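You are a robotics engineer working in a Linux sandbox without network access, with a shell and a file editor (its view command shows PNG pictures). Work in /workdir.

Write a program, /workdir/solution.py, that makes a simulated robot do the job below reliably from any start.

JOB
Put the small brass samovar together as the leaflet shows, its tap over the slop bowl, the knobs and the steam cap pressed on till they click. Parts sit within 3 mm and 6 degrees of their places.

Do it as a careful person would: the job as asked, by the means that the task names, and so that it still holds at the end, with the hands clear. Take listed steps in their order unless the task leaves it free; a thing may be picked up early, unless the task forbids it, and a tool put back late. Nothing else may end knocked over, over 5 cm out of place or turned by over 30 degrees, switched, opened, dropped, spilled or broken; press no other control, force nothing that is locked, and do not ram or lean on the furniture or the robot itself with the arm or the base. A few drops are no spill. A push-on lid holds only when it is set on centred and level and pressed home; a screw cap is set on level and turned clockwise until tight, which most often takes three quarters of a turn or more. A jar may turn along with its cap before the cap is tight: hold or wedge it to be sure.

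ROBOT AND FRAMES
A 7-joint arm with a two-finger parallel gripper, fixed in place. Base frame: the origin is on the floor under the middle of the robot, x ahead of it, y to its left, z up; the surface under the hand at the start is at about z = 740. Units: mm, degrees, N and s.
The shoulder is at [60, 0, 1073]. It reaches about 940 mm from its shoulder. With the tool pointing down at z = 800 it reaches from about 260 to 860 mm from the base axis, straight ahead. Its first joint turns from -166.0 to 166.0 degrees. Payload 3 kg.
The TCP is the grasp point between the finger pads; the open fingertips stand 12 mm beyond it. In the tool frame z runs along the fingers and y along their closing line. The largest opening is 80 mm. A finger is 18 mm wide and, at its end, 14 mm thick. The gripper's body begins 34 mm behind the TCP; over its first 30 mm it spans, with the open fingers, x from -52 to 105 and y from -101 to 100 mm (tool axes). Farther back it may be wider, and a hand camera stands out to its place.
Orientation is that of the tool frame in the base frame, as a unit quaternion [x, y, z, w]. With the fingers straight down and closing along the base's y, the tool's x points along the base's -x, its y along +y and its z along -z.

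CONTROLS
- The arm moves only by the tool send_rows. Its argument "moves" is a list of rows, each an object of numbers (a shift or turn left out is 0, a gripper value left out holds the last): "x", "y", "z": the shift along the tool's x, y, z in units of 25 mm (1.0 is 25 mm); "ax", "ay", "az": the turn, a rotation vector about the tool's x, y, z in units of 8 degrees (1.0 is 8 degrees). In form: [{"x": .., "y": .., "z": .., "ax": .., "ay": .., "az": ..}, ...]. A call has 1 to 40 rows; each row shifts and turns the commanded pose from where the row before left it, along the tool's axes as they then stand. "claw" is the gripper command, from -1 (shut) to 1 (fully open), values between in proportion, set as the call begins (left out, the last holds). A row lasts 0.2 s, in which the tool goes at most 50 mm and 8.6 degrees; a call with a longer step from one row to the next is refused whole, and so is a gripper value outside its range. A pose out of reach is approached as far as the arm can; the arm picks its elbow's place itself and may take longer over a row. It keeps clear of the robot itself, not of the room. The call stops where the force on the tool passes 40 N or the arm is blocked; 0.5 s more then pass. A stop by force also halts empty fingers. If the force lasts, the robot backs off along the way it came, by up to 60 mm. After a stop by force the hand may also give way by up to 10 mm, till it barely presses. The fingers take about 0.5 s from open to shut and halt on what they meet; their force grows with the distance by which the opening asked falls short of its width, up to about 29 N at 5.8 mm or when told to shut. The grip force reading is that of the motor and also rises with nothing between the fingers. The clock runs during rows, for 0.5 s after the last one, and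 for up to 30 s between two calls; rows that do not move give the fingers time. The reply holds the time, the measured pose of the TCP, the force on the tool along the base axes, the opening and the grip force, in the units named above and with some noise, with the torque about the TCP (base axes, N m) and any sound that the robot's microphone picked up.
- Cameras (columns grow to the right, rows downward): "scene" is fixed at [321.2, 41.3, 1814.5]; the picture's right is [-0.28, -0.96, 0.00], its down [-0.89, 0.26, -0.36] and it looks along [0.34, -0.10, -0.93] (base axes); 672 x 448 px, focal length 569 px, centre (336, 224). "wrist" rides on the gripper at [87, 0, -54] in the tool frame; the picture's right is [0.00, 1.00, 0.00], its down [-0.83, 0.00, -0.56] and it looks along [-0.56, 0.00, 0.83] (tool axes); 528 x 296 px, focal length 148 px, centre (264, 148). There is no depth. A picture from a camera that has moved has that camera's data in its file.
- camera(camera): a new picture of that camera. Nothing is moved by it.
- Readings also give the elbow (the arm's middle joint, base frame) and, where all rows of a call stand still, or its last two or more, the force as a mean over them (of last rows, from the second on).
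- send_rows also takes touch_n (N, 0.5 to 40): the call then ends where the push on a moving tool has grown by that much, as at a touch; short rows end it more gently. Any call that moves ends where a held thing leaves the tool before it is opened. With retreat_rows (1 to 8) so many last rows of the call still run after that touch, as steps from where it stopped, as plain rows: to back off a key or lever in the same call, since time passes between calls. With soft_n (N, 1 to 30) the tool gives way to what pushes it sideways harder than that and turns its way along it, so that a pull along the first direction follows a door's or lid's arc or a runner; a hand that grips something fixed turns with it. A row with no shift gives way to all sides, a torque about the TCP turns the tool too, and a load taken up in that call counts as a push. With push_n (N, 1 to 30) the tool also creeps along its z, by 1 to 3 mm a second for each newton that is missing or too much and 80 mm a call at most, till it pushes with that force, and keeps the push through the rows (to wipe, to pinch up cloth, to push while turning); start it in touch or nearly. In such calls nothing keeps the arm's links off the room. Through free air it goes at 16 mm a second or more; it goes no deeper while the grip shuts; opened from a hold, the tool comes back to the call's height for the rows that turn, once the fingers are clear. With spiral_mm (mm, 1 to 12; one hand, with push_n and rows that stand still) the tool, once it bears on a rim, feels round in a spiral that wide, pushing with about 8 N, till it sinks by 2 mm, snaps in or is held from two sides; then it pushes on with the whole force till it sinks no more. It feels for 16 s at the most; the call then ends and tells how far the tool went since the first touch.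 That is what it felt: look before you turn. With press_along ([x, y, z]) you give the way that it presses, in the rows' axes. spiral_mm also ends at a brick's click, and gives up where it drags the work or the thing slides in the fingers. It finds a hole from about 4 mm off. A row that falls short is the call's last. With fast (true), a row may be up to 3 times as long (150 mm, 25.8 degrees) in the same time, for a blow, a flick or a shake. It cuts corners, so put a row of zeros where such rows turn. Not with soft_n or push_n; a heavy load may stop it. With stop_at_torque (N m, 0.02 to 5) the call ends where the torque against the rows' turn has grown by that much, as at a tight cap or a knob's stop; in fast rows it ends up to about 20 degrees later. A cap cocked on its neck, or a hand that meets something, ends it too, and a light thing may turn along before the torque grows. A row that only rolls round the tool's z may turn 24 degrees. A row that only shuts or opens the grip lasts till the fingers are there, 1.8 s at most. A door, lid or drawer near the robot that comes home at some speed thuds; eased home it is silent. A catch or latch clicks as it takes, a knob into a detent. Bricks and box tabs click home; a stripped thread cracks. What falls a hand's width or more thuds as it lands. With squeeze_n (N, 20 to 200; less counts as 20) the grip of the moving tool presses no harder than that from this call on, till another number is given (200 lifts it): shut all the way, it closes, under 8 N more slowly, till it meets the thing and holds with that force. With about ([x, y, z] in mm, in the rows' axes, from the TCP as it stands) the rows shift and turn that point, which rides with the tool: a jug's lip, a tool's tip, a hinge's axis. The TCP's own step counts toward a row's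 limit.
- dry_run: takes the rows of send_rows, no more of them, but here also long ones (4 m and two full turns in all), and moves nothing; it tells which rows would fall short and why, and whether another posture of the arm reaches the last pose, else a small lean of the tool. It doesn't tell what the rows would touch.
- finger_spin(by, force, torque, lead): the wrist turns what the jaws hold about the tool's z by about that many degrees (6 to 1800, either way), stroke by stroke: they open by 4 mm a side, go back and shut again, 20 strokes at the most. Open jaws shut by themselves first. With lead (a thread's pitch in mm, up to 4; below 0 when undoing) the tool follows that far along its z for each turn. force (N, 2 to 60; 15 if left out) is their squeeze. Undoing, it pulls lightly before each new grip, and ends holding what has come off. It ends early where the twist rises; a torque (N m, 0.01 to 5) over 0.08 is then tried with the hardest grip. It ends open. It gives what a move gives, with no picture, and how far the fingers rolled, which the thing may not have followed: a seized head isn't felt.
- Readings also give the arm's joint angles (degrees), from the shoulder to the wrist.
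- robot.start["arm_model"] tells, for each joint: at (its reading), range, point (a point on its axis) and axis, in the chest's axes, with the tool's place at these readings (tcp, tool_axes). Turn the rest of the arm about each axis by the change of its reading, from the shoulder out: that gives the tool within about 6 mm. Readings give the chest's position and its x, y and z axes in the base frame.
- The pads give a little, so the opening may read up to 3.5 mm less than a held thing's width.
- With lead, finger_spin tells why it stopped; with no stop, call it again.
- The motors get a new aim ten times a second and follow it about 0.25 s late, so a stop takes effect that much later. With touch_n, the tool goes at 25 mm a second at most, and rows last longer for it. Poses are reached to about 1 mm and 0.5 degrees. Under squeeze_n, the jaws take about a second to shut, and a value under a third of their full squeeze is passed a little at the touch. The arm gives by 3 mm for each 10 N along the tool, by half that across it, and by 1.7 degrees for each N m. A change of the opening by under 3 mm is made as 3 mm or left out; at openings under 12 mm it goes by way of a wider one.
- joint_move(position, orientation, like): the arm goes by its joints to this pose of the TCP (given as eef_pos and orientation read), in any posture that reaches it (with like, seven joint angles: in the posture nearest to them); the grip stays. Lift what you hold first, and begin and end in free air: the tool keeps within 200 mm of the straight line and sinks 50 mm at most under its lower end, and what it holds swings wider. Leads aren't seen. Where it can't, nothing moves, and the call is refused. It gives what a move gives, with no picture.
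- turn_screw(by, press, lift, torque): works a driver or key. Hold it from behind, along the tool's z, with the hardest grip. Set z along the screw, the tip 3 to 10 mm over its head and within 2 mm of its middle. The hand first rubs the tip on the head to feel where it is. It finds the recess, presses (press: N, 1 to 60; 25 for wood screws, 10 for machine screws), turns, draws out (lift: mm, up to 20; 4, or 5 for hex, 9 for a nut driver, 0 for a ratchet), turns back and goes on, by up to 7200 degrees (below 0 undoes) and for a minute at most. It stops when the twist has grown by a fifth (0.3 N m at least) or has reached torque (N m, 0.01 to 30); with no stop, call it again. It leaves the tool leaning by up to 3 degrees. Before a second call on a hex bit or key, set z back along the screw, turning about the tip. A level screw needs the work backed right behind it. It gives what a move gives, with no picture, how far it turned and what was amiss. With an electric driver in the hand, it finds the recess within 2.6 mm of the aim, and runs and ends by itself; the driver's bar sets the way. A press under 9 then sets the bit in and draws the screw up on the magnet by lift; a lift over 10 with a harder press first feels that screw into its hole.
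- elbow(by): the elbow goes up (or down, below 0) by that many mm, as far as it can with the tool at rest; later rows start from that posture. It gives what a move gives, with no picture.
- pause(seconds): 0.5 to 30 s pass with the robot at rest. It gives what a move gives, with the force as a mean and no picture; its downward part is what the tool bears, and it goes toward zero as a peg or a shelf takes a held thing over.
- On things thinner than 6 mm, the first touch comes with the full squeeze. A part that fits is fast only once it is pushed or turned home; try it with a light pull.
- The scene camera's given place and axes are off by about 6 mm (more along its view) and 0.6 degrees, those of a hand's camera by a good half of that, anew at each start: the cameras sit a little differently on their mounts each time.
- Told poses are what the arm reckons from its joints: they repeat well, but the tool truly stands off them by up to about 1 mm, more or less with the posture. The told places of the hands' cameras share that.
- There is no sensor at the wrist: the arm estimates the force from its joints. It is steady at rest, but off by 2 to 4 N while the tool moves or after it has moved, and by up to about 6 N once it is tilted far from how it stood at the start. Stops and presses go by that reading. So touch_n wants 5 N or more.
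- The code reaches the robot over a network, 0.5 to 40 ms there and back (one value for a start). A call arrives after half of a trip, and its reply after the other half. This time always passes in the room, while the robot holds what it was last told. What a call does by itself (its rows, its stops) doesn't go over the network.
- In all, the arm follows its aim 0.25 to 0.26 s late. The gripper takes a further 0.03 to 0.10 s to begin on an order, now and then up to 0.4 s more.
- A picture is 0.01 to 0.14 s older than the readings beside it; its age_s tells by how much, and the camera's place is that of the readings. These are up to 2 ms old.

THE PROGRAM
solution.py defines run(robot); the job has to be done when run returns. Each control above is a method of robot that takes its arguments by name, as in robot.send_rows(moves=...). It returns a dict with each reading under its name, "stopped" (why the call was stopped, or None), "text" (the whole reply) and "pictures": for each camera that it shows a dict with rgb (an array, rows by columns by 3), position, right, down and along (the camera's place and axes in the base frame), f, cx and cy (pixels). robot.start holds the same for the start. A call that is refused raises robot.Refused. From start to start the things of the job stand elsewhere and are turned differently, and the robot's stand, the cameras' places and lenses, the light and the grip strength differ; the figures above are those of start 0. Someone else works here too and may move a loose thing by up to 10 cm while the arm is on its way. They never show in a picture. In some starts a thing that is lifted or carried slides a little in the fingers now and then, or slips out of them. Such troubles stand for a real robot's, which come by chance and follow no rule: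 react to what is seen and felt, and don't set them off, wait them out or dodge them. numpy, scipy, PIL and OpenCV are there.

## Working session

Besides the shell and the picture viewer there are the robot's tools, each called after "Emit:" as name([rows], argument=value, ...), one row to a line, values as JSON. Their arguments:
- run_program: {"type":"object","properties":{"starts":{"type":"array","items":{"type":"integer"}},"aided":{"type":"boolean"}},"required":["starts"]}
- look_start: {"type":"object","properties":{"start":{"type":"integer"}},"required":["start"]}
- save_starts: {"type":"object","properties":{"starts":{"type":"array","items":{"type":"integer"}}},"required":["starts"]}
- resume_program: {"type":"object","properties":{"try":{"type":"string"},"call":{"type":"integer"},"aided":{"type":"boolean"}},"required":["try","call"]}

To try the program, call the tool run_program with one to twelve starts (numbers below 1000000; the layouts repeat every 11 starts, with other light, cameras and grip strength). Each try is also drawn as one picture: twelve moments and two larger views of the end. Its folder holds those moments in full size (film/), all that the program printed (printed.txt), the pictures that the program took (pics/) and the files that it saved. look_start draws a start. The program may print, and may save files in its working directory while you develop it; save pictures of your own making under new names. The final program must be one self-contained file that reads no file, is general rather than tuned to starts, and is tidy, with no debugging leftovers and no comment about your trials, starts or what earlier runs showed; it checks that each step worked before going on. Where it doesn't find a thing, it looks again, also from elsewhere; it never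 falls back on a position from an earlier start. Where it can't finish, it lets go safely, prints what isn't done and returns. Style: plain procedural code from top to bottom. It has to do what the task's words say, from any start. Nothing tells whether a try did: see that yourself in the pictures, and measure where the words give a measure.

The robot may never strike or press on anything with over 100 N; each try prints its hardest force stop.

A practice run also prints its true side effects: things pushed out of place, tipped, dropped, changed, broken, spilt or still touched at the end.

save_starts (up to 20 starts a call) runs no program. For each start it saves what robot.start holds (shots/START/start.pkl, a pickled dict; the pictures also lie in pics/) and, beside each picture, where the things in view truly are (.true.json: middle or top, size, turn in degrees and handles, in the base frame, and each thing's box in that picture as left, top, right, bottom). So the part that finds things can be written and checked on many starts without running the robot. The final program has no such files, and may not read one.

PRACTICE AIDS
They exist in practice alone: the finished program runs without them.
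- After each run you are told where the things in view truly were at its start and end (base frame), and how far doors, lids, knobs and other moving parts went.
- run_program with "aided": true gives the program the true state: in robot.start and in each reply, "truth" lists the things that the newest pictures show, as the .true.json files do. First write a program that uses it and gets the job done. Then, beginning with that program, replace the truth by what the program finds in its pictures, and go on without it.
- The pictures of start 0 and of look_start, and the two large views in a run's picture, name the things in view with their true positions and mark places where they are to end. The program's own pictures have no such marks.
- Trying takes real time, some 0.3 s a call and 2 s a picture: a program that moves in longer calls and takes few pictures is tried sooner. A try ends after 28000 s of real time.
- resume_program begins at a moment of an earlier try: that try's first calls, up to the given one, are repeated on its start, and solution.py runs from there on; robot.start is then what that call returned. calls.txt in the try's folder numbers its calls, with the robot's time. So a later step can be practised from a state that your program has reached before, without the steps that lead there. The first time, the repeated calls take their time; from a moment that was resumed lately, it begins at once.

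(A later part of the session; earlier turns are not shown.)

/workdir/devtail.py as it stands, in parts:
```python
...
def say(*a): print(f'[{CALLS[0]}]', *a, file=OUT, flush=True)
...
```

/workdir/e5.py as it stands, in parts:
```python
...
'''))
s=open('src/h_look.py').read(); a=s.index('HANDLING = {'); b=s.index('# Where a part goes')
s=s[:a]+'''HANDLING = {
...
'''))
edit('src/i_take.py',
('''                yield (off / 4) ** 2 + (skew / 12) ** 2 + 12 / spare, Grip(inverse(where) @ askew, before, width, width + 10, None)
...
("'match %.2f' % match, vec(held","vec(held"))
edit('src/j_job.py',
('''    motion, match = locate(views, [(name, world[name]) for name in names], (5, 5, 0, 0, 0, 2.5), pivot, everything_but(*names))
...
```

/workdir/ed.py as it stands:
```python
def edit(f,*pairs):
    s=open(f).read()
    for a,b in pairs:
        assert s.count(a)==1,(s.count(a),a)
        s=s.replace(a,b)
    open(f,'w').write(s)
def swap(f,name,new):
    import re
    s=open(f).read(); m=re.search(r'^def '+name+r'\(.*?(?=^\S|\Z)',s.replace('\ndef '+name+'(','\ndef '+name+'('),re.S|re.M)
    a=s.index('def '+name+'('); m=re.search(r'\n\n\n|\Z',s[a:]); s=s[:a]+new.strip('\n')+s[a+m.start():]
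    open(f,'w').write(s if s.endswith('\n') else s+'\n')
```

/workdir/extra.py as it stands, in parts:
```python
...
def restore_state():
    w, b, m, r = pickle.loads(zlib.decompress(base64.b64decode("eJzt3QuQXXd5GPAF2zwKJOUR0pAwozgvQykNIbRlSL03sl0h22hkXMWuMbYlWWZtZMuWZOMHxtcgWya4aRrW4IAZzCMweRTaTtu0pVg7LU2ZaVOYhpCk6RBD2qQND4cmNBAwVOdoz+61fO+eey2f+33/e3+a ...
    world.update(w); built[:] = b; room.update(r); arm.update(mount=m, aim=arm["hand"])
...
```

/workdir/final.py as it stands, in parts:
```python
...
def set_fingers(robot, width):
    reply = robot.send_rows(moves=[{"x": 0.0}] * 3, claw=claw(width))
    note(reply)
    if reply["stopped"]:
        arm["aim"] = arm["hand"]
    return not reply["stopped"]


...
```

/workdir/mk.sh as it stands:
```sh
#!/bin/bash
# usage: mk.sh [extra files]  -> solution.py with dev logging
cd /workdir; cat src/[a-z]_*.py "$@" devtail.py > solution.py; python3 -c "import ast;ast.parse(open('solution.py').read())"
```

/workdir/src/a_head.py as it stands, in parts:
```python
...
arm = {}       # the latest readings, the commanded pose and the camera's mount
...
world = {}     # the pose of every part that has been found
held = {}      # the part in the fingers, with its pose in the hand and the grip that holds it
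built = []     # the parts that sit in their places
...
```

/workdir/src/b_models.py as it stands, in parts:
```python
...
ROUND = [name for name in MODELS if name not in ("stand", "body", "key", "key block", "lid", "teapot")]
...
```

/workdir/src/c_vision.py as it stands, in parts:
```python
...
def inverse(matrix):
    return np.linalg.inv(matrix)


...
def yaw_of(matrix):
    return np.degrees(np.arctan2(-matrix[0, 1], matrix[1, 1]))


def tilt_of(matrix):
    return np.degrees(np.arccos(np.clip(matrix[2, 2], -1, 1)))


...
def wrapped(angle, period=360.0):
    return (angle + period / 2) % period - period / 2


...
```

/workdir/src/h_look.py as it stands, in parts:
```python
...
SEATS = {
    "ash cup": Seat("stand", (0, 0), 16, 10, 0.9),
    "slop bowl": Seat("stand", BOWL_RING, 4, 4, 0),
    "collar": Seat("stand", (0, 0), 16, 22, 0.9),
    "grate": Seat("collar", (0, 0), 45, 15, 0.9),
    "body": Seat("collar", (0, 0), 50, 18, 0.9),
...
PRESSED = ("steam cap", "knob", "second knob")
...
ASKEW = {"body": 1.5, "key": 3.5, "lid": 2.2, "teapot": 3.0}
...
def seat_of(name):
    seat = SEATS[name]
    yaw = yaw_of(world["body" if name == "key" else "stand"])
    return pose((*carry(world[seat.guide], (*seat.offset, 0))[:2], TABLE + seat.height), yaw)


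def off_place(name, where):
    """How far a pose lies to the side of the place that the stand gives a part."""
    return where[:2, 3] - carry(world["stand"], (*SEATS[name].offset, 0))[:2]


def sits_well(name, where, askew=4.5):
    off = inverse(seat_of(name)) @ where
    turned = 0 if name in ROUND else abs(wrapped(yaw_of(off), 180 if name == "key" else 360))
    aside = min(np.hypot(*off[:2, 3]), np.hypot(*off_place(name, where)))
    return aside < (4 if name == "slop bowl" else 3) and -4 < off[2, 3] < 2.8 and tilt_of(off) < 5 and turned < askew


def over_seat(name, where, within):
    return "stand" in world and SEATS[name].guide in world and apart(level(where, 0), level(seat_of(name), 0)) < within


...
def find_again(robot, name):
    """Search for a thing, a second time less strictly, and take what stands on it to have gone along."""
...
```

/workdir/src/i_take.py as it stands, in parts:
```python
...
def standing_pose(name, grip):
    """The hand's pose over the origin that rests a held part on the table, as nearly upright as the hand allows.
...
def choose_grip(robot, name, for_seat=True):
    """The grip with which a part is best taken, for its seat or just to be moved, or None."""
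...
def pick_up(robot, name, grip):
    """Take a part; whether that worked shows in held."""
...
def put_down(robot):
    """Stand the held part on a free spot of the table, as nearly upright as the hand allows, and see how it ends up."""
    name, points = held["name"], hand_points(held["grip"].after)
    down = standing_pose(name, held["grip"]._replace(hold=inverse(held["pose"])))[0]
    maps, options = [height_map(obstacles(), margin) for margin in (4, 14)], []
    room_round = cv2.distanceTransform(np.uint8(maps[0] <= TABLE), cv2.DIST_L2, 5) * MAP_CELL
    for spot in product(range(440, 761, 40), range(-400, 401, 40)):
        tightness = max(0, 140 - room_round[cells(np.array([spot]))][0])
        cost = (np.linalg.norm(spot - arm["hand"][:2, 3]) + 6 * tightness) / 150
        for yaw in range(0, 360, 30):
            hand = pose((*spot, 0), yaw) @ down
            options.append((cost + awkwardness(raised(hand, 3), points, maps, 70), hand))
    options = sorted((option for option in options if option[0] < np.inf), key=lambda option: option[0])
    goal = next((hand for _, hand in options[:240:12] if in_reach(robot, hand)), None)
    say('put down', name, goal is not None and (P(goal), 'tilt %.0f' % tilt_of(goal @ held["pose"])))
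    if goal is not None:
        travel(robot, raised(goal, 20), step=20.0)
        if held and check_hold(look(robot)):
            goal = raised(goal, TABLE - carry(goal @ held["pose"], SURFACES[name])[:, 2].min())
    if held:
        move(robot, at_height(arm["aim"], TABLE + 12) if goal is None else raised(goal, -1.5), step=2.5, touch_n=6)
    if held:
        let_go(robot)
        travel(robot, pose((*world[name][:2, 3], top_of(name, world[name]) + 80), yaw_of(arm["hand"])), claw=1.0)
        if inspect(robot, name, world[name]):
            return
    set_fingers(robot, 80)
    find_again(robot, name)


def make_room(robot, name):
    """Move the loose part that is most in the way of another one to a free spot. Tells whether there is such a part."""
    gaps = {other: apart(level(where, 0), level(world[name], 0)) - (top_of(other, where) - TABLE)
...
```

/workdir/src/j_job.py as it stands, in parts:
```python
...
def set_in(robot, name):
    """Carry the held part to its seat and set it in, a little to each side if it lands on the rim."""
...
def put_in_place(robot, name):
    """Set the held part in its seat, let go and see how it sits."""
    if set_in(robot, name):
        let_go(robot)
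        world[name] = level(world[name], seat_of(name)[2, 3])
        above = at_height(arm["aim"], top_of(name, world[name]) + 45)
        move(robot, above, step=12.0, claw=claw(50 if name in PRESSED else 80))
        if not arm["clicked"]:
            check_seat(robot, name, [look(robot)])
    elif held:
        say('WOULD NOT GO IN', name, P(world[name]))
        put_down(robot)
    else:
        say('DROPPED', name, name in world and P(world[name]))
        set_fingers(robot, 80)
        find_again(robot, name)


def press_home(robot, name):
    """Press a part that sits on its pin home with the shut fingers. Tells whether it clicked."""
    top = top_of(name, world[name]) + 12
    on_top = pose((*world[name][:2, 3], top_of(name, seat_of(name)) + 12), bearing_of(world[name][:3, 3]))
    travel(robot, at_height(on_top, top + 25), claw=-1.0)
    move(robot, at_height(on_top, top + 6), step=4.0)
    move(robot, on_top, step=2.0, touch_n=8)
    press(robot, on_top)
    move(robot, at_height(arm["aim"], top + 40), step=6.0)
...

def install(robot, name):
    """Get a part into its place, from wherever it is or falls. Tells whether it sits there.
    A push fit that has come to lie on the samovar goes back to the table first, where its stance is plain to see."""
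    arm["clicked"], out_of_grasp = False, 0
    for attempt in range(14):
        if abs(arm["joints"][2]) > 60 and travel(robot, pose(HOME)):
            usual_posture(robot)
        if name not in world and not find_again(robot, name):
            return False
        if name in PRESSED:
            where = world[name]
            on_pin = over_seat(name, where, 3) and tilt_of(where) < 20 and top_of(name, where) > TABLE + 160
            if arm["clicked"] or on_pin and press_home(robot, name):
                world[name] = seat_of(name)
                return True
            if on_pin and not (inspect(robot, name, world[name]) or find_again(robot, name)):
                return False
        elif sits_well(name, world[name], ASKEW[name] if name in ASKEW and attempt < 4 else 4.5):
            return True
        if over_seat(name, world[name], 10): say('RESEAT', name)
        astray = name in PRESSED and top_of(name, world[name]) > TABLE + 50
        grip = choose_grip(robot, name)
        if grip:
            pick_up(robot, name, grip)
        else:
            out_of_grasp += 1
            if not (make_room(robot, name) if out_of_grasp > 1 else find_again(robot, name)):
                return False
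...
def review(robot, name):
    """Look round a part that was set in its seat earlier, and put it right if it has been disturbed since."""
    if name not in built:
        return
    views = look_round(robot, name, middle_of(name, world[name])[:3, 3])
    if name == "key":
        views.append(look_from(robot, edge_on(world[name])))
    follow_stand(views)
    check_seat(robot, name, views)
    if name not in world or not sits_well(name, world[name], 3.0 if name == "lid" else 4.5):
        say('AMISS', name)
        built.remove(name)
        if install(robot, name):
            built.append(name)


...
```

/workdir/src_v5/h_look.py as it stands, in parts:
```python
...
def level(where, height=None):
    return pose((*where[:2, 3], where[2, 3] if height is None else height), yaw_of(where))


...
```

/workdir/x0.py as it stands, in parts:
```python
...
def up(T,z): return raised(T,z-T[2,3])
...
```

```bash
cd /workdir; cat > t46.py <<'EOF'
import glob,re,numpy as np
np.set_printoptions(precision=1,suppress=True,linewidth=200)
D={}
for f in sorted(glob.glob('runs/03[89]_*/trace.txt')+glob.glob('runs/04[0-9]_*/trace.txt')):
    for l in open(f):
        m=re.match(r'\[(\d+)\] (review|placed) ([a-z ]+) \[(.*?)\] match (\S+) err \[(.*?)\] ?(\S*)',l)
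        if m:
            v=np.array(m[4].split(),float); e=np.array(m[6].split(),float); ey=float(m[7]) if m[7] else 0
            w=lambda a:(a+90)%180-90
            D.setdefault((m[2],m[3]),[]).append((f[5:-10],int(m[1]),np.hypot(*v[:2]),v[2],np.hypot(*v[3:5]) if abs(v[5])<90 else 0,w(v[5]) if m[7] else 0,float(m[5]),np.hypot(*e[:2]),e[2],w(ey)))
        if 'AMISS' in l: print(f[5:-10],l.strip())
for k,r in D.items():
    a=np.array([x[2:] for x in r]); print(k,len(r),'aside max %.1f z %.1f..%.1f yaw sd %.1f max %.1f | match min %.2f | err xy max %.1f yaw sd %.1f max %.1f | true yaw max %.1f'%(a[:,0].max(),a[:,1].min(),a[:,1].max(),a[:,3].std(),abs(a[:,3]).max(),a[:,4].min(),a[:,5].max(),a[:,7].std(),abs(a[:,7]).max(),abs(a[:,3]-a[:,7]).max()))
for k in (('review','key'),('review','lid'),('review','teapot'),('placed','key')):
    print(k,[(x[0],x[1],round(x[5],1),round(x[5]-x[9],1)) for x in D[k] if abs(x[5])>3.5 or abs(x[5]-x[9])>3.5])
EOF
python3 t46.py
```

```text
044_start79 [285] AMISS key
045_start92 [317] AMISS key
045_start92 [455] AMISS key
045_start92 [506] AMISS china lid
045_start93 [398] AMISS teapot
045_start93 [655] AMISS china lid
('placed', 'ash cup') 56 aside max 1.1 z 0.0..0.0 yaw sd 0.0 max 0.0 | match min 0.29 | err xy max 1.6 yaw sd 0.0 max 0.0 | true yaw max 0.0
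('placed', 'slop bowl') 57 aside max 1.1 z 0.0..0.0 yaw sd 0.0 max 0.0 | match min 0.31 | err xy max 2.2 yaw sd 0.0 max 0.0 | true yaw max 0.0
('placed', 'collar') 57 aside max 1.2 z 0.0..0.0 yaw sd 0.0 max 0.0 | match min 0.31 | err xy max 1.6 yaw sd 0.0 max 0.0 | true yaw max 0.0
('placed', 'grate') 57 aside max 1.8 z 0.0..0.0 yaw sd 0.0 max 0.0 | match min 0.32 | err xy max 2.6 yaw sd 0.0 max 0.0 | true yaw max 0.0
('placed', 'body') 57 aside max 1.6 z 0.0..0.0 yaw sd 0.3 max 1.1 | match min 0.28 | err xy max 2.0 yaw sd 0.3 max 0.7 | true yaw max 1.2
('placed', 'key') 59 aside max 2.1 z 0.0..0.0 yaw sd 0.5 max 1.6 | match min 0.32 | err xy max 2.1 yaw sd 1.1 max 4.0 | true yaw max 3.0
('placed', 'tube') 56 aside max 2.1 z 0.0..0.0 yaw sd 0.0 max 0.0 | match min 0.26 | err xy max 2.2 yaw sd 0.0 max 0.0 | true yaw max 0.0
('placed', 'ring') 56 aside max 1.6 z 0.0..0.0 yaw sd 0.0 max 0.0 | match min 0.24 | err xy max 3.1 yaw sd 0.0 max 0.0 | true yaw max 0.0
('placed', 'lid') 70 aside max 2.0 z 0.0..0.0 yaw sd 2.5 max 11.7 | match min 0.27 | err xy max 2.4 yaw sd 0.9 max 2.6 | true yaw max 11.0
('review', 'key') 108 aside max 4.7 z -1.8..0.0 yaw sd 1.7 max 8.6 | match min 0.22 | err xy max 2.3 yaw sd 1.4 max 6.7 | true yaw max 2.7
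('review', 'lid') 54 aside max 3.6 z 0.0..0.0 yaw sd 1.3 max 3.1 | match min 0.25 | err xy max 2.5 yaw sd 0.4 max 0.8 | true yaw max 3.5
('placed', 'crown') 54 aside max 2.1 z -2.8..0.0 yaw sd 0.0 max 0.0 | match min 0.23 | err xy max 1.8 yaw sd 0.0 max 0.0 | true yaw max 0.0
('placed', 'teapot') 55 aside max 3.5 z 0.0..3.9 yaw sd 0.5 max 2.1 | match min 0.25 | err xy max 2.7 yaw sd 0.5 max 1.7 | true yaw max 2.0
('placed', 'sieve') 54 aside max 5.3 z -2.8..0.0 yaw sd 0.0 max 0.0 | match min 0.24 | err xy max 5.1 yaw sd 0.0 max 0.0 | true yaw max 0.0
('placed', 'china lid') 56 aside max 3.0 z -2.9..0.0 yaw sd 0.0 max 0.0 | match min 0.20 | err xy max 3.1 yaw sd 0.0 max 0.0 | true yaw max 0.0
('review', 'slop bowl') 54 aside max 1.8 z -3.7..0.0 yaw sd 0.0 max 0.0 | match min 0.25 | err xy max 2.0 yaw sd 0.0 max 0.0 | true yaw max 0.0
('review', 'teapot') 54 aside max 2.8 z 0.0..3.5 yaw sd 0.5 max 2.1 | match min 0.20 | err xy max 2.3 yaw sd 0.5 max 1.7 | true yaw max 2.0
('review', 'china lid') 54 aside max 3.3 z -2.9..0.0 yaw sd 0.0 max 0.0 | match min 0.12 | err xy max 295.5 yaw sd 0.0 max 0.0 | true yaw max 0.0
('review', 'key') [('044_start79', 285, np.float64(-8.6), np.float64(-1.9)), ('045_start92', 311, np.float64(4.1), np.float64(1.1)), ('045_start93', 283, np.float64(-4.3), np.float64(-0.8)), ('045_start97', 385, np.float64(4.0), np.float64(2.0))]
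('review', 'lid') []
('review', 'teapot') []
('placed', 'key') []
```

```bash
cd /workdir; cat > e6.py <<'EOF'
from ed import *
swap('src/h_look.py','sits_well','''
def sits_well(name, where, askew, lowered=False):
    """Whether a pose seen in pictures is that of a seated part. The arm is the finer gauge of the two,
    so for a part that it has lowered all the way it takes a plainer deviation to say no."""
    off, slack = inverse(seat_of(name)) @ where, 1.8 if lowered else 1.0
    turned = 0 if name in ROUND else abs(wrapped(yaw_of(off), 180 if name == "key" else 360))
    aside = min(np.hypot(*off[:2, 3]), np.hypot(*off_place(name, where)))
    down = -4 * slack < off[2, 3] < min(2.8 * slack, 0.7 * SEATS[name].depth)
    return down and aside < 3 * slack and tilt_of(off) < 4 + slack and turned < askew


def resting_on(name):
    """The built parts that rest loosely on a part, from the top down."""
    next_up = [part for part in built if SEATS[part].guide == name and part not in PRESSED]
    return [rider for part in next_up for rider in (*resting_on(part), part)]
''')
edit('src/j_job.py',
('''    """Set the held part in its seat, let go and see how it sits."""
    if set_in(robot, name):
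''','''    """Set the held part in its seat, let go and see how it sits. Tells whether it was lowered all the way."""
    lowered = set_in(robot, name)
    if lowered:
'''),
('''        set_fingers(robot, 80)
        find_again(robot, name)


def press_home''','''        set_fingers(robot, 80)
        find_again(robot, name)
    return lowered


def press_home'''),
('def install(robot, name):','def install(robot, name, lowered=False):'),
('''        elif sits_well(name, world[name], ASKEW[name] if name in ASKEW and attempt < 4 else 4.5):
            return True
''','''        elif sits_well(name, world[name], ASKEW[name] if name in ASKEW and attempt < 4 else 4.5, lowered):
            world[name] = level(world[name], seat_of(name)[2, 3])
            return True
'''),
('''        elif held:
            put_in_place(robot, name)
    return False
''','''        elif held:
            lowered = put_in_place(robot, name)
    return False


def take_off(robot, name):
    """Take a part from its seat and stand it on the table. Tells whether the seat is free."""
    for _ in range(5):
        if name not in world or not over_seat(name, world[name], 30):
            return True
        grip = choose_grip(robot, name)
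        if grip:
            pick_up(robot, name, grip)
        if held:
            put_down(robot)
    return False
'''),
('''    if name not in world or not sits_well(name, world[name], 3.0 if name == "lid" else 4.5):
        say('AMISS', name)
        built.remove(name)
        if install(robot, name):
            built.append(name)
''','''    if name in world and sits_well(name, world[name], 3.0 if name == "lid" else 5.2, lowered=True):
        world[name] = level(world[name], seat_of(name)[2, 3])
        return
    say('AMISS', name)
    riders = resting_on(name)
    built[:] = [part for part in built if part not in (name, *riders)]
    if all(take_off(robot, rider) for rider in riders):
        for part in (name, *reversed(riders)):
            if not install(robot, part, lowered=True):
                return
            built.append(part)
'''),
('''    """Look round a part that was set in its seat earlier, and put it right if it has been disturbed since."""
''','''    """Look round a part that was set in its seat earlier. If it has been disturbed since,
    take off what rests on it and build up again from there."""
'''))
edit('src/i_take.py',
('''    """Stand the held part on a free spot of the table, as nearly upright as the hand allows, and see how it ends up."""
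''','''    """Stand the held part on a free spot of the table, as nearly upright as the hand allows, and see how it ends up.
    A part that may topple and roll goes well away from the table's near edge."""
'''),
('''    down = standing_pose(name, held["grip"]._replace(hold=inverse(held["pose"])))[0]
''','''    down, tilt = standing_pose(name, held["grip"]._replace(hold=inverse(held["pose"])))
'''),
('''        cost = (np.linalg.norm(spot - arm["hand"][:2, 3]) + 6 * tightness) / 150
''','''        near_edge = max(0, 560 - spot[0]) * (tilt > 15)
        cost = (np.linalg.norm(spot - arm["hand"][:2, 3]) + 6 * tightness + 3 * near_edge) / 150
'''))
EOF
python3 e6.py && python3 strip.py; cat mkres.py; cat b3.py; grep -n "picture" runs/045_start93/trace.txt | sed -n 100,112p
```

```text
unused globals ['run']
1876 lines
"""usage: mkres.py RUN CALL body.py -> extra.py that restores the state at that (picture) call and defines assemble()"""
import sys,pickle,base64,zlib,glob
run,call=sys.argv[1],int(sys.argv[2])
d=glob.glob(f'/workdir/runs/{run}*')[0]; L=pickle.load(open(d+'/log.pkl','rb')); room=pickle.load(open(d+'/room.pkl','rb'))
p=min((p for p in L if p['call']>=call),key=lambda p:p['call'])
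blob=base64.b64encode(zlib.compress(pickle.dumps((p['world'],p['built'],p['mount'],room)))).decode()
open('/workdir/extra.py','w').write(f'''
import pickle, zlib, base64
def restore_state():
    w, b, m, r = pickle.loads(zlib.decompress(base64.b64decode("{blob}")))
    world.update(w); built[:] = b; room.update(r); arm.update(mount=m, aim=arm["hand"])
'''+open(sys.argv[3]).read())
print('state of call',p['call'],p['built'])
def assemble(robot):
    restore_state()
    world["key"] = raised(world["key block"], 31)
    find_again(robot, "key")
    for name in SEATS:
        if name in built: continue
        if not install(robot, name):
            return
        built.append(name)
        if name == "lid": return
610:   [384] picture 99 assemble/review/look_from
615:   [386] picture 100 assemble/review/look_round/look_from
617:   [388] picture 101 assemble/review/look_round/look_from
620:   [391] picture 102 assemble/review/look_round/look_from
625:   [393] picture 103 assemble/review/check_seat/inspect/look_round/look_from
627:   [395] picture 104 assemble/review/check_seat/inspect/look_round/look_from
630:   [398] picture 105 assemble/review/check_seat/inspect/look_round/look_from
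637:   [400] picture 106 assemble/review/install/pick_up
641:   [402] picture 107 assemble/review/install/pick_up
647:   [406] picture 108 assemble/review/install/pick_up
651:   [409] picture 109 assemble/review/install/put_in_place/set_in
654:   [411] picture 110 assemble/review/install/put_in_place/set_in
657:   [413] picture 111 assemble/review/install/put_in_place/set_in
```

```bash
cd /workdir; cat > b4.py <<'EOF'
def assemble(robot):
    global sits_well
    restore_state()
    review(robot, "teapot"); say('after plain review', len(built))
    real, once = sits_well, [True]
    def forced(name, where, askew, lowered=False):
        if lowered and name == "teapot" and once and askew > 5:
            return False
        if lowered and name == "teapot" and once:
            once.clear(); return False
        return real(name, where, askew, lowered)
    sits_well = forced
    review(robot, "teapot"); say('after forced review', built)
    review(robot, "china lid")
EOF
python3 mkres.py 045_start93 384 b4.py; ./mk.sh extra.py
```

```text
state of call 384 ['ash cup', 'slop bowl', 'collar', 'grate', 'body', 'key', 'tube', 'ring', 'lid', 'steam cap', 'knob', 'second knob', 'crown', 'teapot', 'sieve', 'china lid']
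```

Emit:
resume_program(try="045_start93", call=384, aided=true)

```text
start 93: the program ran to its end; ended at 927 s after 125 calls; force stops 0; side effects: none; picture: runs/046_start93/film.png
truly, at the start (base frame, mm): samovar stand middle [693.0, 6.0, 753.0], turned -92.0 degrees; slop bowl middle [527.0, 56.0, 753.0], turned -68.0 degrees; ash cup middle [611.0, 184.0, 751.0], turned -119.0 degrees; draught collar middle [486.0, 268.0, 762.0], turned -78.0 degrees; fire grate middle [637.0, 361.0, 751.0], turned -92.0 degrees; samovar body middle [758.0, 208.0, 788.0], turned -110.0 degrees; fire tube middle [750.0, 437.0, 808.0], turned -88.0 degrees; tap key middle [513.0, -41.0, 772.0], turned -84.0 degrees; rim ring middle [825.0, -171.0, 748.0], turned -104.0 degrees; brass lid middle [856.0, -335.0, 753.0], turned -98.0 degrees; samovar crown middle [644.0, -133.0, 760.0], turned -92.0 degrees; flowered teapot middle [649.0, -249.0, 768.0], turned -88.0 degrees; leaf sieve middle [710.0, -426.0, 760.0], turned -121.0 degrees; china lid middle [461.0, -360.0, 754.0], turned -64.0 degrees; lid knob middle [543.0, -229.0, 751.0], turned -88.0 degrees; lid knob middle [479.0, -174.0, 751.0], turned -106.0 degrees
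truly, at the end (base frame, mm): samovar stand middle [693.0, 6.0, 753.0], turned -92.0 degrees; slop bowl middle [625.0, 10.0, 757.0], turned -26.0 degrees; draught collar middle [729.0, 4.0, 778.0], turned -94.0 degrees; samovar body middle [703.0, 4.0, 838.0], turned -93.0 degrees; tap key middle [645.0, 8.0, 842.0], turned -94.0 degrees; rim ring middle [729.0, 4.0, 887.0], turned -166.0 degrees; brass lid middle [729.0, 5.0, 903.0], turned -93.0 degrees; samovar crown middle [729.0, 3.0, 936.0], turned -126.0 degrees; flowered teapot middle [729.0, 4.0, 974.0], turned -93.0 degrees; leaf sieve middle [729.0, 3.0, 992.0], turned -109.0 degrees; china lid middle [729.0, 3.0, 1019.0], turned -6.0 degrees; lid knob middle [731.0, 46.0, 912.0], turned 14.0 degrees; lid knob middle [727.0, -36.0, 912.0], turned -168.0 degrees; key block middle [513.0, -41.0, 753.0], turned -84.0 degrees
```

```bash
cd /workdir; ./mk.sh; grep -v '^ ' runs/046_start93/trace.txt | grep -E 'review|AMISS|RESEAT|put down|inspect|placed|after|END|lowered|SHORT' | cut -c1-150; cp -r src src_v10
```

```text
[7] review teapot [-0.2  0.6  0.   0.   0.  -0.3] match 0.24 err [-0.8 -1.4  0. ] 0.8
[7] after plain review 16
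[14] review teapot [ 0.1  0.6  0.   0.   0.  -0. ] match 0.24 err [-0.5 -1.4  0. ] 1.1
[14] AMISS teapot
[24] put down china lid ('[600.  200.  768.2] yaw 30 tilt 0', 'tilt 0')
[37] inspect china lid at [598.6 199.8 749.1] 0.84 [598.4 198.7 740. ] t0 d0 [{'name': 'china lid', 'centre': [597.0, 200.0, 754.0], 'size': [46.0, 46
[46] put down sieve ('[ 600.  -200.   783.5] yaw -30 tilt 0', 'tilt 0')
[59] inspect sieve at [ 601.2 -201.6  760.3] 0.66 [ 600.4 -200.5  740. ] t0 d0 [{'name': 'leaf sieve', 'centre': [600.0, -199.0, 760.0], 'size': [46.0
[59] RESEAT teapot
[74] lowered (0, 0) [-0.4  0.8  1.8] -1.5
[78] placed teapot [-0.2  0.7  0.   0.   0.   0.5] match 0.24 err [-0.2 -1.   0. ] 0.6
[94] lowered (0, 0) [1.1 0.9 0.9] -1.5
[98] placed sieve [ 0.4  0.3  0.   0.   0.  14.7] match 0.32 err [ 0.3 -1.   0. ]
[113] lowered (0, 0) [0.5 0.8 1.6] 0.2
[117] placed china lid [  1.7   0.1   0.    0.    0.  -14.8] match 0.40 err [ 1.2 -0.6  0. ]
[117] after forced review ['ash cup', 'slop bowl', 'collar', 'grate', 'body', 'key', 'tube', 'ring', 'lid', 'steam cap', 'knob', 'second knob', 'crown
[124] review china lid [  1.7  -0.3   0.    0.    0.  -14.8] match 0.30 err [ 1.1 -1.1  0. ]
[125] END built 16 pictures 38 cpu 33
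```

Emit:
run_program(starts=[101,102,103,104,105,106,107,108,109,110,111], aided=true)

```text
start 101: the program ran to its end; ended at 766 s after 413 calls; force stops 0; side effects: none; picture: runs/047_start101/film.png
truly, at the start (base frame, mm): samovar stand middle [771.0, -14.0, 753.0], turned -92.0 degrees; slop bowl middle [531.0, 26.0, 753.0], turned -62.0 degrees; ash cup middle [503.0, 168.0, 751.0], turned -87.0 degrees; draught collar middle [536.0, 309.0, 762.0], turned -99.0 degrees; fire grate middle [499.0, 399.0, 751.0], turned -126.0 degrees; samovar body middle [738.0, 225.0, 788.0], turned -87.0 degrees; fire tube middle [898.0, 268.0, 808.0], turned -101.0 degrees; tap key middle [591.0, -123.0, 772.0], turned -81.0 degrees; rim ring middle [831.0, -190.0, 748.0], turned -82.0 degrees; brass lid middle [802.0, -343.0, 753.0], turned -80.0 degrees; samovar crown middle [698.0, -146.0, 760.0], turned -89.0 degrees; flowered teapot middle [656.0, -285.0, 768.0], turned -91.0 degrees; leaf sieve middle [683.0, -389.0, 760.0], turned -81.0 degrees; china lid middle [497.0, -283.0, 754.0], turned -67.0 degrees; lid knob middle [497.0, -100.0, 751.0], turned -126.0 degrees; lid knob middle [534.0, -222.0, 751.0], turned -94.0 degrees
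truly, at the end (base frame, mm): samovar stand middle [771.0, -14.0, 753.0], turned -92.0 degrees; slop bowl middle [703.0, -12.0, 757.0], turned -64.0 degrees; draught collar middle [808.0, -15.0, 778.0], turned -131.0 degrees; samovar body middle [782.0, -15.0, 838.0], turned -92.0 degrees; tap key middle [725.0, -12.0, 842.0], turned -93.0 degrees; rim ring middle [807.0, -16.0, 887.0], turned -144.0 degrees; brass lid middle [807.0, -16.0, 903.0], turned -95.0 degrees; samovar crown middle [807.0, -15.0, 936.0], turned -91.0 degrees; flowered teapot middle [807.0, -14.0, 974.0], turned -93.0 degrees; leaf sieve middle [807.0, -15.0, 992.0], turned -53.0 degrees; china lid middle [807.0, -15.0, 1019.0], turned -39.0 degrees; lid knob middle [804.0, -56.0, 912.0], turned -38.0 degrees; lid knob middle [811.0, 25.0, 912.0], turned -21.0 degrees; key block middle [591.0, -123.0, 753.0], turned -81.0 degrees

start 102: the program ran to its end; ended at 923 s after 527 calls; force stops 0; side effects: none; picture: runs/047_start102/film.png
truly, at the start (base frame, mm): samovar stand middle [751.0, 9.0, 753.0], turned -87.0 degrees; slop bowl middle [570.0, 49.0, 753.0], turned -83.0 degrees; ash cup middle [670.0, 196.0, 751.0], turned -93.0 degrees; draught collar middle [511.0, 278.0, 762.0], turned -102.0 degrees; fire grate middle [641.0, 348.0, 751.0], turned -67.0 degrees; samovar body middle [817.0, 228.0, 788.0], turned -98.0 degrees; fire tube middle [697.0, 420.0, 808.0], turned -101.0 degrees; tap key middle [568.0, -79.0, 772.0], turned -112.0 degrees; rim ring middle [845.0, -158.0, 748.0], turned -100.0 degrees; brass lid middle [839.0, -352.0, 753.0], turned -105.0 degrees; samovar crown middle [705.0, -131.0, 760.0], turned -88.0 degrees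; flowered teapot middle [698.0, -272.0, 768.0], turned -100.0 degrees; leaf sieve middle [703.0, -416.0, 760.0], turned -119.0 degrees; china lid middle [474.0, -342.0, 754.0], turned -63.0 degrees; lid knob middle [554.0, -140.0, 751.0], turned -95.0 degrees; lid knob middle [573.0, -288.0, 751.0], turned -75.0 degrees
truly, at the end (base frame, mm): samovar stand middle [751.0, 9.0, 753.0], turned -87.0 degrees; slop bowl middle [684.0, 5.0, 757.0], turned -80.0 degrees; draught collar middle [787.0, 11.0, 778.0], turned -130.0 degrees; samovar body middle [762.0, 9.0, 838.0], turned -87.0 degrees; tap key middle [704.0, 6.0, 842.0], turned -88.0 degrees; rim ring middle [787.0, 10.0, 887.0], turned -157.0 degrees; brass lid middle [787.0, 11.0, 903.0], turned -87.0 degrees; samovar crown middle [787.0, 11.0, 936.0], turned -100.0 degrees; flowered teapot middle [788.0, 11.0, 974.0], turned -88.0 degrees; leaf sieve middle [789.0, 10.0, 992.0], turned -87.0 degrees; china lid middle [788.0, 10.0, 1019.0], turned -15.0 degrees; lid knob middle [785.0, 52.0, 912.0], turned 71.0 degrees; lid knob middle [789.0, -30.0, 912.0], turned -132.0 degrees; steam cap middle [828.0, 13.0, 910.0], turned -59.0 degrees; key block middle [568.0, -79.0, 753.0], turned -112.0 degrees

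start 103: the program ran to its end; ended at 833 s after 460 calls; force stops 0; side effects: none; picture: runs/047_start103/film.png
truly, at the start (base frame, mm): samovar stand middle [713.0, 12.0, 753.0], turned -90.0 degrees; slop bowl middle [534.0, 46.0, 753.0], turned -121.0 degrees; ash cup middle [550.0, 252.0, 751.0], turned -117.0 degrees; draught collar middle [465.0, 250.0, 762.0], turned -129.0 degrees; fire grate middle [574.0, 439.0, 751.0], turned -67.0 degrees; samovar body middle [753.0, 223.0, 788.0], turned -85.0 degrees; fire tube middle [844.0, 364.0, 808.0], turned -93.0 degrees; tap key middle [534.0, -87.0, 772.0], turned -118.0 degrees; rim ring middle [840.0, -166.0, 748.0], turned -87.0 degrees; brass lid middle [834.0, -345.0, 753.0], turned -88.0 degrees; samovar crown middle [630.0, -126.0, 760.0], turned -60.0 degrees; flowered teapot middle [705.0, -257.0, 768.0], turned -87.0 degrees; leaf sieve middle [674.0, -432.0, 760.0], turned -105.0 degrees; china lid middle [533.0, -387.0, 754.0], turned -84.0 degrees; lid knob middle [628.0, -224.0, 751.0], turned -82.0 degrees; lid knob middle [484.0, -168.0, 751.0], turned -109.0 degrees
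truly, at the end (base frame, mm): samovar stand middle [713.0, 12.0, 753.0], turned -90.0 degrees; slop bowl middle [645.0, 12.0, 757.0], turned -121.0 degrees; draught collar middle [750.0, 12.0, 778.0], turned -160.0 degrees; samovar body middle [724.0, 12.0, 838.0], turned -90.0 degrees; tap key middle [666.0, 12.0, 842.0], turned -91.0 degrees; rim ring middle [750.0, 12.0, 887.0], turned -147.0 degrees; brass lid middle [749.0, 12.0, 903.0], turned -90.0 degrees; samovar crown middle [750.0, 12.0, 936.0], turned -44.0 degrees; flowered teapot middle [749.0, 12.0, 974.0], turned -90.0 degrees; leaf sieve middle [749.0, 12.0, 992.0], turned -75.0 degrees; china lid middle [749.0, 12.0, 1019.0], turned -39.0 degrees; lid knob middle [749.0, -29.0, 912.0], turned -171.0 degrees; lid knob middle [749.0, 53.0, 912.0], turned -7.0 degrees; steam cap middle [790.0, 12.0, 910.0], turned -33.0 degrees; key block middle [534.0, -87.0, 753.0], turned -118.0 degrees

start 104: the program ran to its end; ended at 916 s after 482 calls; force stops 0; side effects: none; picture: runs/047_start104/film.png
truly, at the start (base frame, mm): samovar stand middle [693.0, 6.0, 753.0], turned -92.0 degrees; slop bowl middle [527.0, 55.0, 753.0], turned -68.0 degrees; ash cup middle [611.0, 184.0, 751.0], turned -119.0 degrees; draught collar middle [486.0, 268.0, 762.0], turned -78.0 degrees; fire grate middle [637.0, 361.0, 751.0], turned -92.0 degrees; samovar body middle [759.0, 207.0, 788.0], turned -110.0 degrees; fire tube middle [750.0, 437.0, 808.0], turned -88.0 degrees; tap key middle [513.0, -41.0, 772.0], turned -84.0 degrees; rim ring middle [825.0, -171.0, 748.0], turned -104.0 degrees; brass lid middle [856.0, -336.0, 753.0], turned -98.0 degrees; samovar crown middle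 [644.0, -133.0, 760.0], turned -92.0 degrees; flowered teapot middle [649.0, -249.0, 768.0], turned -88.0 degrees; leaf sieve middle [709.0, -427.0, 760.0], turned -121.0 degrees; china lid middle [461.0, -360.0, 754.0], turned -64.0 degrees; lid knob middle [543.0, -229.0, 751.0], turned -88.0 degrees; lid knob middle [479.0, -174.0, 751.0], turned -106.0 degrees
truly, at the end (base frame, mm): samovar stand middle [693.0, 6.0, 753.0], turned -92.0 degrees; slop bowl middle [624.0, 9.0, 757.0], turned -26.0 degrees; draught collar middle [729.0, 4.0, 778.0], turned -110.0 degrees; samovar body middle [704.0, 6.0, 838.0], turned -92.0 degrees; tap key middle [646.0, 8.0, 842.0], turned -93.0 degrees; rim ring middle [729.0, 5.0, 887.0], turned -167.0 degrees; brass lid middle [729.0, 5.0, 903.0], turned -93.0 degrees; samovar crown middle [729.0, 4.0, 936.0], turned -140.0 degrees; flowered teapot middle [730.0, 4.0, 974.0], turned -93.0 degrees; leaf sieve middle [729.0, 4.0, 992.0], turned -93.0 degrees; china lid middle [729.0, 4.0, 1019.0], turned -18.0 degrees; lid knob middle [731.0, 46.0, 912.0], turned 15.0 degrees; lid knob middle [727.0, -36.0, 912.0], turned -168.0 degrees; key block middle [513.0, -41.0, 753.0], turned -84.0 degrees

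start 105: the program ran to its end; ended at 777 s after 412 calls; force stops 0; side effects: none; picture: runs/047_start105/film.png
truly, at the start (base frame, mm): samovar stand middle [756.0, -12.0, 753.0], turned -91.0 degrees; slop bowl middle [620.0, 121.0, 753.0], turned -82.0 degrees; ash cup middle [628.0, 247.0, 751.0], turned -94.0 degrees; draught collar middle [488.0, 246.0, 762.0], turned -67.0 degrees; fire grate middle [498.0, 383.0, 751.0], turned -72.0 degrees; samovar body middle [786.0, 225.0, 788.0], turned -80.0 degrees; fire tube middle [831.0, 392.0, 808.0], turned -107.0 degrees; tap key middle [526.0, 17.0, 772.0], turned -114.0 degrees; rim ring middle [805.0, -185.0, 748.0], turned -95.0 degrees; brass lid middle [834.0, -334.0, 753.0], turned -113.0 degrees; samovar crown middle [671.0, -144.0, 760.0], turned -95.0 degrees; flowered teapot middle [657.0, -260.0, 768.0], turned -101.0 degrees; leaf sieve middle [706.0, -403.0, 760.0], turned -69.0 degrees; china lid middle [484.0, -274.0, 754.0], turned -125.0 degrees; lid knob middle [577.0, -125.0, 751.0], turned -67.0 degrees; lid knob middle [574.0, -205.0, 751.0], turned -97.0 degrees
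truly, at the end (base frame, mm): samovar stand middle [756.0, -12.0, 753.0], turned -91.0 degrees; slop bowl middle [688.0, -11.0, 757.0], turned -96.0 degrees; draught collar middle [793.0, -13.0, 778.0], turned -98.0 degrees; samovar body middle [767.0, -12.0, 838.0], turned -90.0 degrees; tap key middle [709.0, -12.0, 842.0], turned -91.0 degrees; rim ring middle [793.0, -13.0, 887.0], turned -156.0 degrees; brass lid middle [792.0, -12.0, 903.0], turned -91.0 degrees; samovar crown middle [793.0, -12.0, 936.0], turned -126.0 degrees; flowered teapot middle [792.0, -12.0, 974.0], turned -91.0 degrees; leaf sieve middle [793.0, -12.0, 992.0], turned -40.0 degrees; china lid middle [793.0, -12.0, 1019.0], turned -96.0 degrees; lid knob middle [791.0, -53.0, 912.0], turned -128.0 degrees; lid knob middle [793.0, 29.0, 912.0], turned 7.0 degrees; key block middle [526.0, 17.0, 753.0], turned -114.0 degrees

start 106: the program ran to its end; ended at 750 s after 398 calls; force stops 0; side effects: none; picture: runs/047_start106/film.png
truly, at the start (base frame, mm): samovar stand middle [745.0, 4.0, 753.0], turned -88.0 degrees; slop bowl middle [542.0, 121.0, 753.0], turned -114.0 degrees; ash cup middle [636.0, 200.0, 751.0], turned -72.0 degrees; draught collar middle [524.0, 323.0, 762.0], turned -69.0 degrees; fire grate middle [569.0, 410.0, 751.0], turned -63.0 degrees; samovar body middle [792.0, 227.0, 788.0], turned -79.0 degrees; fire tube middle [709.0, 390.0, 808.0], turned -65.0 degrees; tap key middle [515.0, -47.0, 772.0], turned -103.0 degrees; rim ring middle [835.0, -212.0, 748.0], turned -78.0 degrees; brass lid middle [836.0, -355.0, 753.0], turned -86.0 degrees; samovar crown middle [628.0, -123.0, 760.0], turned -98.0 degrees; flowered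 teapot middle [655.0, -256.0, 768.0], turned -94.0 degrees; leaf sieve middle [700.0, -397.0, 760.0], turned -119.0 degrees; china lid middle [522.0, -350.0, 754.0], turned -114.0 degrees; lid knob middle [543.0, -142.0, 751.0], turned -80.0 degrees; lid knob middle [485.0, -150.0, 751.0], turned -98.0 degrees
truly, at the end (base frame, mm): samovar stand middle [745.0, 4.0, 753.0], turned -88.0 degrees; slop bowl middle [678.0, 1.0, 757.0], turned -127.0 degrees; draught collar middle [782.0, 5.0, 778.0], turned -97.0 degrees; samovar body middle [756.0, 4.0, 838.0], turned -88.0 degrees; tap key middle [698.0, 2.0, 842.0], turned -89.0 degrees; rim ring middle [782.0, 5.0, 887.0], turned -31.0 degrees; brass lid middle [782.0, 5.0, 903.0], turned -88.0 degrees; samovar crown middle [781.0, 5.0, 936.0], turned -80.0 degrees; flowered teapot middle [782.0, 6.0, 974.0], turned -89.0 degrees; leaf sieve middle [782.0, 5.0, 992.0], turned -87.0 degrees; china lid middle [782.0, 4.0, 1019.0], turned -82.0 degrees; lid knob middle [784.0, -36.0, 912.0], turned -138.0 degrees; lid knob middle [780.0, 46.0, 912.0], turned 10.0 degrees; key block middle [515.0, -47.0, 753.0], turned -103.0 degrees

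start 107: the program ran to its end; ended at 752 s after 406 calls; force stops 0; side effects: none; picture: runs/047_start107/film.png
truly, at the start (base frame, mm): samovar stand middle [719.0, 13.0, 753.0], turned -89.0 degrees; slop bowl middle [539.0, 113.0, 753.0], turned -84.0 degrees; ash cup middle [526.0, 233.0, 751.0], turned -70.0 degrees; draught collar middle [606.0, 319.0, 762.0], turned -62.0 degrees; fire grate middle [707.0, 448.0, 751.0], turned -62.0 degrees; samovar body middle [771.0, 222.0, 788.0], turned -109.0 degrees; fire tube middle [696.0, 371.0, 808.0], turned -110.0 degrees; tap key middle [525.0, -20.0, 772.0], turned -94.0 degrees; rim ring middle [842.0, -151.0, 748.0], turned -63.0 degrees; brass lid middle [815.0, -335.0, 753.0], turned -56.0 degrees; samovar crown middle [676.0, -108.0, 760.0], turned -82.0 degrees; flowered teapot middle [664.0, -251.0, 768.0], turned -104.0 degrees; leaf sieve middle [658.0, -362.0, 760.0], turned -83.0 degrees; china lid middle [487.0, -298.0, 754.0], turned -96.0 degrees; lid knob middle [575.0, -165.0, 751.0], turned -59.0 degrees; lid knob middle [575.0, -275.0, 751.0], turned -112.0 degrees
truly, at the end (base frame, mm): samovar stand middle [719.0, 13.0, 753.0], turned -89.0 degrees; slop bowl middle [650.0, 12.0, 757.0], turned -99.0 degrees; draught collar middle [756.0, 13.0, 778.0], turned -91.0 degrees; samovar body middle [731.0, 13.0, 838.0], turned -89.0 degrees; tap key middle [673.0, 12.0, 842.0], turned -89.0 degrees; rim ring middle [756.0, 14.0, 887.0], turned -122.0 degrees; brass lid middle [756.0, 14.0, 903.0], turned -90.0 degrees; samovar crown middle [756.0, 14.0, 936.0], turned -131.0 degrees; flowered teapot middle [755.0, 14.0, 974.0], turned -89.0 degrees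; leaf sieve middle [755.0, 15.0, 992.0], turned -51.0 degrees; china lid middle [756.0, 14.0, 1019.0], turned -64.0 degrees; lid knob middle [756.0, 55.0, 912.0], turned 46.0 degrees; lid knob middle [756.0, -27.0, 912.0], turned -171.0 degrees; key block middle [525.0, -20.0, 753.0], turned -94.0 degrees

start 108: the program ran to its end; ended at 738 s after 399 calls; force stops 0; side effects: none; picture: runs/047_start108/film.png
truly, at the start (base frame, mm): samovar stand middle [740.0, 11.0, 753.0], turned -86.0 degrees; slop bowl middle [543.0, 4.0, 753.0], turned -89.0 degrees; ash cup middle [471.0, 168.0, 751.0], turned -56.0 degrees; draught collar middle [491.0, 297.0, 762.0], turned -84.0 degrees; fire grate middle [630.0, 315.0, 751.0], turned -70.0 degrees; samovar body middle [808.0, 222.0, 788.0], turned -118.0 degrees; fire tube middle [732.0, 431.0, 808.0], turned -122.0 degrees; tap key middle [569.0, -74.0, 772.0], turned -97.0 degrees; rim ring middle [849.0, -149.0, 748.0], turned -99.0 degrees; brass lid middle [798.0, -338.0, 753.0], turned -88.0 degrees; samovar crown middle [697.0, -140.0, 760.0], turned -85.0 degrees; flowered teapot middle [668.0, -259.0, 768.0], turned -95.0 degrees; leaf sieve middle [672.0, -373.0, 760.0], turned -80.0 degrees; china lid middle [558.0, -400.0, 754.0], turned -79.0 degrees; lid knob middle [499.0, -109.0, 751.0], turned -60.0 degrees; lid knob middle [629.0, -147.0, 751.0], turned -88.0 degrees
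truly, at the end (base frame, mm): samovar stand middle [740.0, 11.0, 753.0], turned -86.0 degrees; slop bowl middle [673.0, 6.0, 757.0], turned -55.0 degrees; draught collar middle [776.0, 14.0, 778.0], turned -110.0 degrees; samovar body middle [751.0, 12.0, 838.0], turned -86.0 degrees; tap key middle [693.0, 7.0, 842.0], turned -86.0 degrees; rim ring middle [777.0, 15.0, 887.0], turned -155.0 degrees; brass lid middle [777.0, 15.0, 903.0], turned -87.0 degrees; samovar crown middle [776.0, 14.0, 936.0], turned -95.0 degrees; flowered teapot middle [777.0, 14.0, 974.0], turned -86.0 degrees; leaf sieve middle [777.0, 13.0, 992.0], turned -45.0 degrees; china lid middle [776.0, 13.0, 1019.0], turned -30.0 degrees; lid knob middle [775.0, 56.0, 912.0], turned -130.0 degrees; lid knob middle [780.0, -26.0, 912.0], turned -143.0 degrees; key block middle [569.0, -74.0, 753.0], turned -97.0 degrees

start 109: the program ran to its end; ended at 721 s after 400 calls; force stops 0; side effects: none; picture: runs/047_start109/film.png
truly, at the start (base frame, mm): samovar stand middle [724.0, 15.0, 753.0], turned -90.0 degrees; slop bowl middle [568.0, 62.0, 753.0], turned -100.0 degrees; ash cup middle [631.0, 195.0, 751.0], turned -92.0 degrees; draught collar middle [539.0, 305.0, 762.0], turned -119.0 degrees; fire grate middle [632.0, 407.0, 751.0], turned -88.0 degrees; samovar body middle [776.0, 199.0, 788.0], turned -95.0 degrees; fire tube middle [810.0, 391.0, 808.0], turned -127.0 degrees; tap key middle [527.0, -41.0, 772.0], turned -82.0 degrees; rim ring middle [802.0, -166.0, 748.0], turned -82.0 degrees; brass lid middle [804.0, -375.0, 753.0], turned -80.0 degrees; samovar crown middle [688.0, -118.0, 760.0], turned -92.0 degrees; flowered teapot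 middle [672.0, -246.0, 768.0], turned -88.0 degrees; leaf sieve middle [694.0, -385.0, 760.0], turned -112.0 degrees; china lid middle [580.0, -386.0, 754.0], turned -56.0 degrees; lid knob middle [466.0, -84.0, 751.0], turned -121.0 degrees; lid knob middle [621.0, -147.0, 751.0], turned -63.0 degrees
truly, at the end (base frame, mm): samovar stand middle [724.0, 15.0, 753.0], turned -90.0 degrees; slop bowl middle [656.0, 16.0, 757.0], turned -115.0 degrees; draught collar middle [759.0, 16.0, 778.0], turned -119.0 degrees; samovar body middle [734.0, 15.0, 838.0], turned -90.0 degrees; tap key middle [676.0, 15.0, 842.0], turned -91.0 degrees; rim ring middle [759.0, 14.0, 887.0], turned -158.0 degrees; brass lid middle [759.0, 15.0, 903.0], turned -91.0 degrees; samovar crown middle [760.0, 15.0, 936.0], turned -137.0 degrees; flowered teapot middle [760.0, 16.0, 974.0], turned -91.0 degrees; leaf sieve middle [759.0, 16.0, 992.0], turned -82.0 degrees; china lid middle [760.0, 15.0, 1019.0], turned -26.0 degrees; lid knob middle [760.0, 56.0, 912.0], turned -31.0 degrees; lid knob middle [759.0, -26.0, 912.0], turned 27.0 degrees; key block middle [527.0, -41.0, 753.0], turned -82.0 degrees

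start 110: the program ran to its end; ended at 813 s after 436 calls; force stops 0; side effects: none; picture: runs/047_start110/film.png
truly, at the start (base frame, mm): samovar stand middle [755.0, 3.0, 753.0], turned -100.0 degrees; slop bowl middle [536.0, 48.0, 753.0], turned -57.0 degrees; ash cup middle [545.0, 226.0, 751.0], turned -72.0 degrees; draught collar middle [677.0, 236.0, 762.0], turned -79.0 degrees; fire grate middle [575.0, 394.0, 751.0], turned -100.0 degrees; samovar body middle [835.0, 233.0, 788.0], turned -100.0 degrees; fire tube middle [698.0, 311.0, 808.0], turned -92.0 degrees; tap key middle [549.0, -100.0, 772.0], turned -86.0 degrees; rim ring middle [858.0, -186.0, 748.0], turned -90.0 degrees; brass lid middle [838.0, -334.0, 753.0], turned -65.0 degrees; samovar crown middle [737.0, -151.0, 760.0], turned -89.0 degrees; flowered teapot middle [688.0, -262.0, 768.0], turned -85.0 degrees; leaf sieve middle [717.0, -369.0, 760.0], turned -85.0 degrees; china lid middle [557.0, -360.0, 754.0], turned -92.0 degrees; lid knob middle [648.0, -145.0, 751.0], turned -59.0 degrees; lid knob middle [470.0, -188.0, 751.0], turned -96.0 degrees
truly, at the end (base frame, mm): samovar stand middle [755.0, 3.0, 753.0], turned -100.0 degrees; slop bowl middle [689.0, 14.0, 757.0], turned -52.0 degrees; draught collar middle [791.0, -3.0, 778.0], turned -134.0 degrees; samovar body middle [766.0, 1.0, 838.0], turned -99.0 degrees; tap key middle [708.0, 10.0, 842.0], turned -100.0 degrees; rim ring middle [791.0, -3.0, 887.0], turned -130.0 degrees; brass lid middle [791.0, -2.0, 903.0], turned -102.0 degrees; samovar crown middle [791.0, -3.0, 936.0], turned -159.0 degrees; flowered teapot middle [791.0, -4.0, 974.0], turned -100.0 degrees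; leaf sieve middle [791.0, -3.0, 992.0], turned -50.0 degrees; china lid middle [792.0, -4.0, 1019.0], turned -57.0 degrees; lid knob middle [783.0, -43.0, 912.0], turned 51.0 degrees; lid knob middle [800.0, 38.0, 912.0], turned -117.0 degrees; key block middle [549.0, -100.0, 753.0], turned -86.0 degrees

start 111: the program ran to its end; ended at 1019 s after 508 calls; force stops 0; side effects: none; picture: runs/047_start111/film.png
truly, at the start (base frame, mm): samovar stand middle [792.0, 18.0, 753.0], turned -85.0 degrees; slop bowl middle [617.0, 101.0, 753.0], turned -71.0 degrees; ash cup middle [498.0, 184.0, 751.0], turned -65.0 degrees; draught collar middle [481.0, 264.0, 762.0], turned -114.0 degrees; fire grate middle [609.0, 349.0, 751.0], turned -123.0 degrees; samovar body middle [793.0, 219.0, 788.0], turned -87.0 degrees; fire tube middle [733.0, 405.0, 808.0], turned -71.0 degrees; tap key middle [505.0, -29.0, 772.0], turned -117.0 degrees; rim ring middle [838.0, -194.0, 748.0], turned -81.0 degrees; brass lid middle [845.0, -346.0, 753.0], turned -89.0 degrees; samovar crown middle [611.0, -96.0, 760.0], turned -69.0 degrees; flowered teapot middle [679.0, -257.0, 768.0], turned -104.0 degrees; leaf sieve middle [730.0, -368.0, 760.0], turned -87.0 degrees; china lid middle [496.0, -366.0, 754.0], turned -59.0 degrees; lid knob middle [495.0, -136.0, 751.0], turned -74.0 degrees; lid knob middle [601.0, -225.0, 751.0], turned -73.0 degrees
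truly, at the end (base frame, mm): samovar stand middle [792.0, 18.0, 753.0], turned -85.0 degrees; slop bowl middle [724.0, 12.0, 757.0], turned -81.0 degrees; draught collar middle [828.0, 21.0, 778.0], turned -138.0 degrees; samovar body middle [803.0, 19.0, 838.0], turned -85.0 degrees; tap key middle [745.0, 14.0, 842.0], turned -86.0 degrees; rim ring middle [829.0, 22.0, 887.0], turned -60.0 degrees; brass lid middle [828.0, 22.0, 903.0], turned -85.0 degrees; samovar crown middle [828.0, 21.0, 936.0], turned -48.0 degrees; flowered teapot middle [829.0, 22.0, 974.0], turned -85.0 degrees; leaf sieve middle [828.0, 22.0, 992.0], turned -52.0 degrees; china lid middle [829.0, 22.0, 1019.0], turned -9.0 degrees; lid knob middle [825.0, 63.0, 912.0], turned -125.0 degrees; lid knob middle [832.0, -19.0, 912.0], turned -143.0 degrees; key block middle [505.0, -29.0, 753.0], turned -117.0 degrees
```

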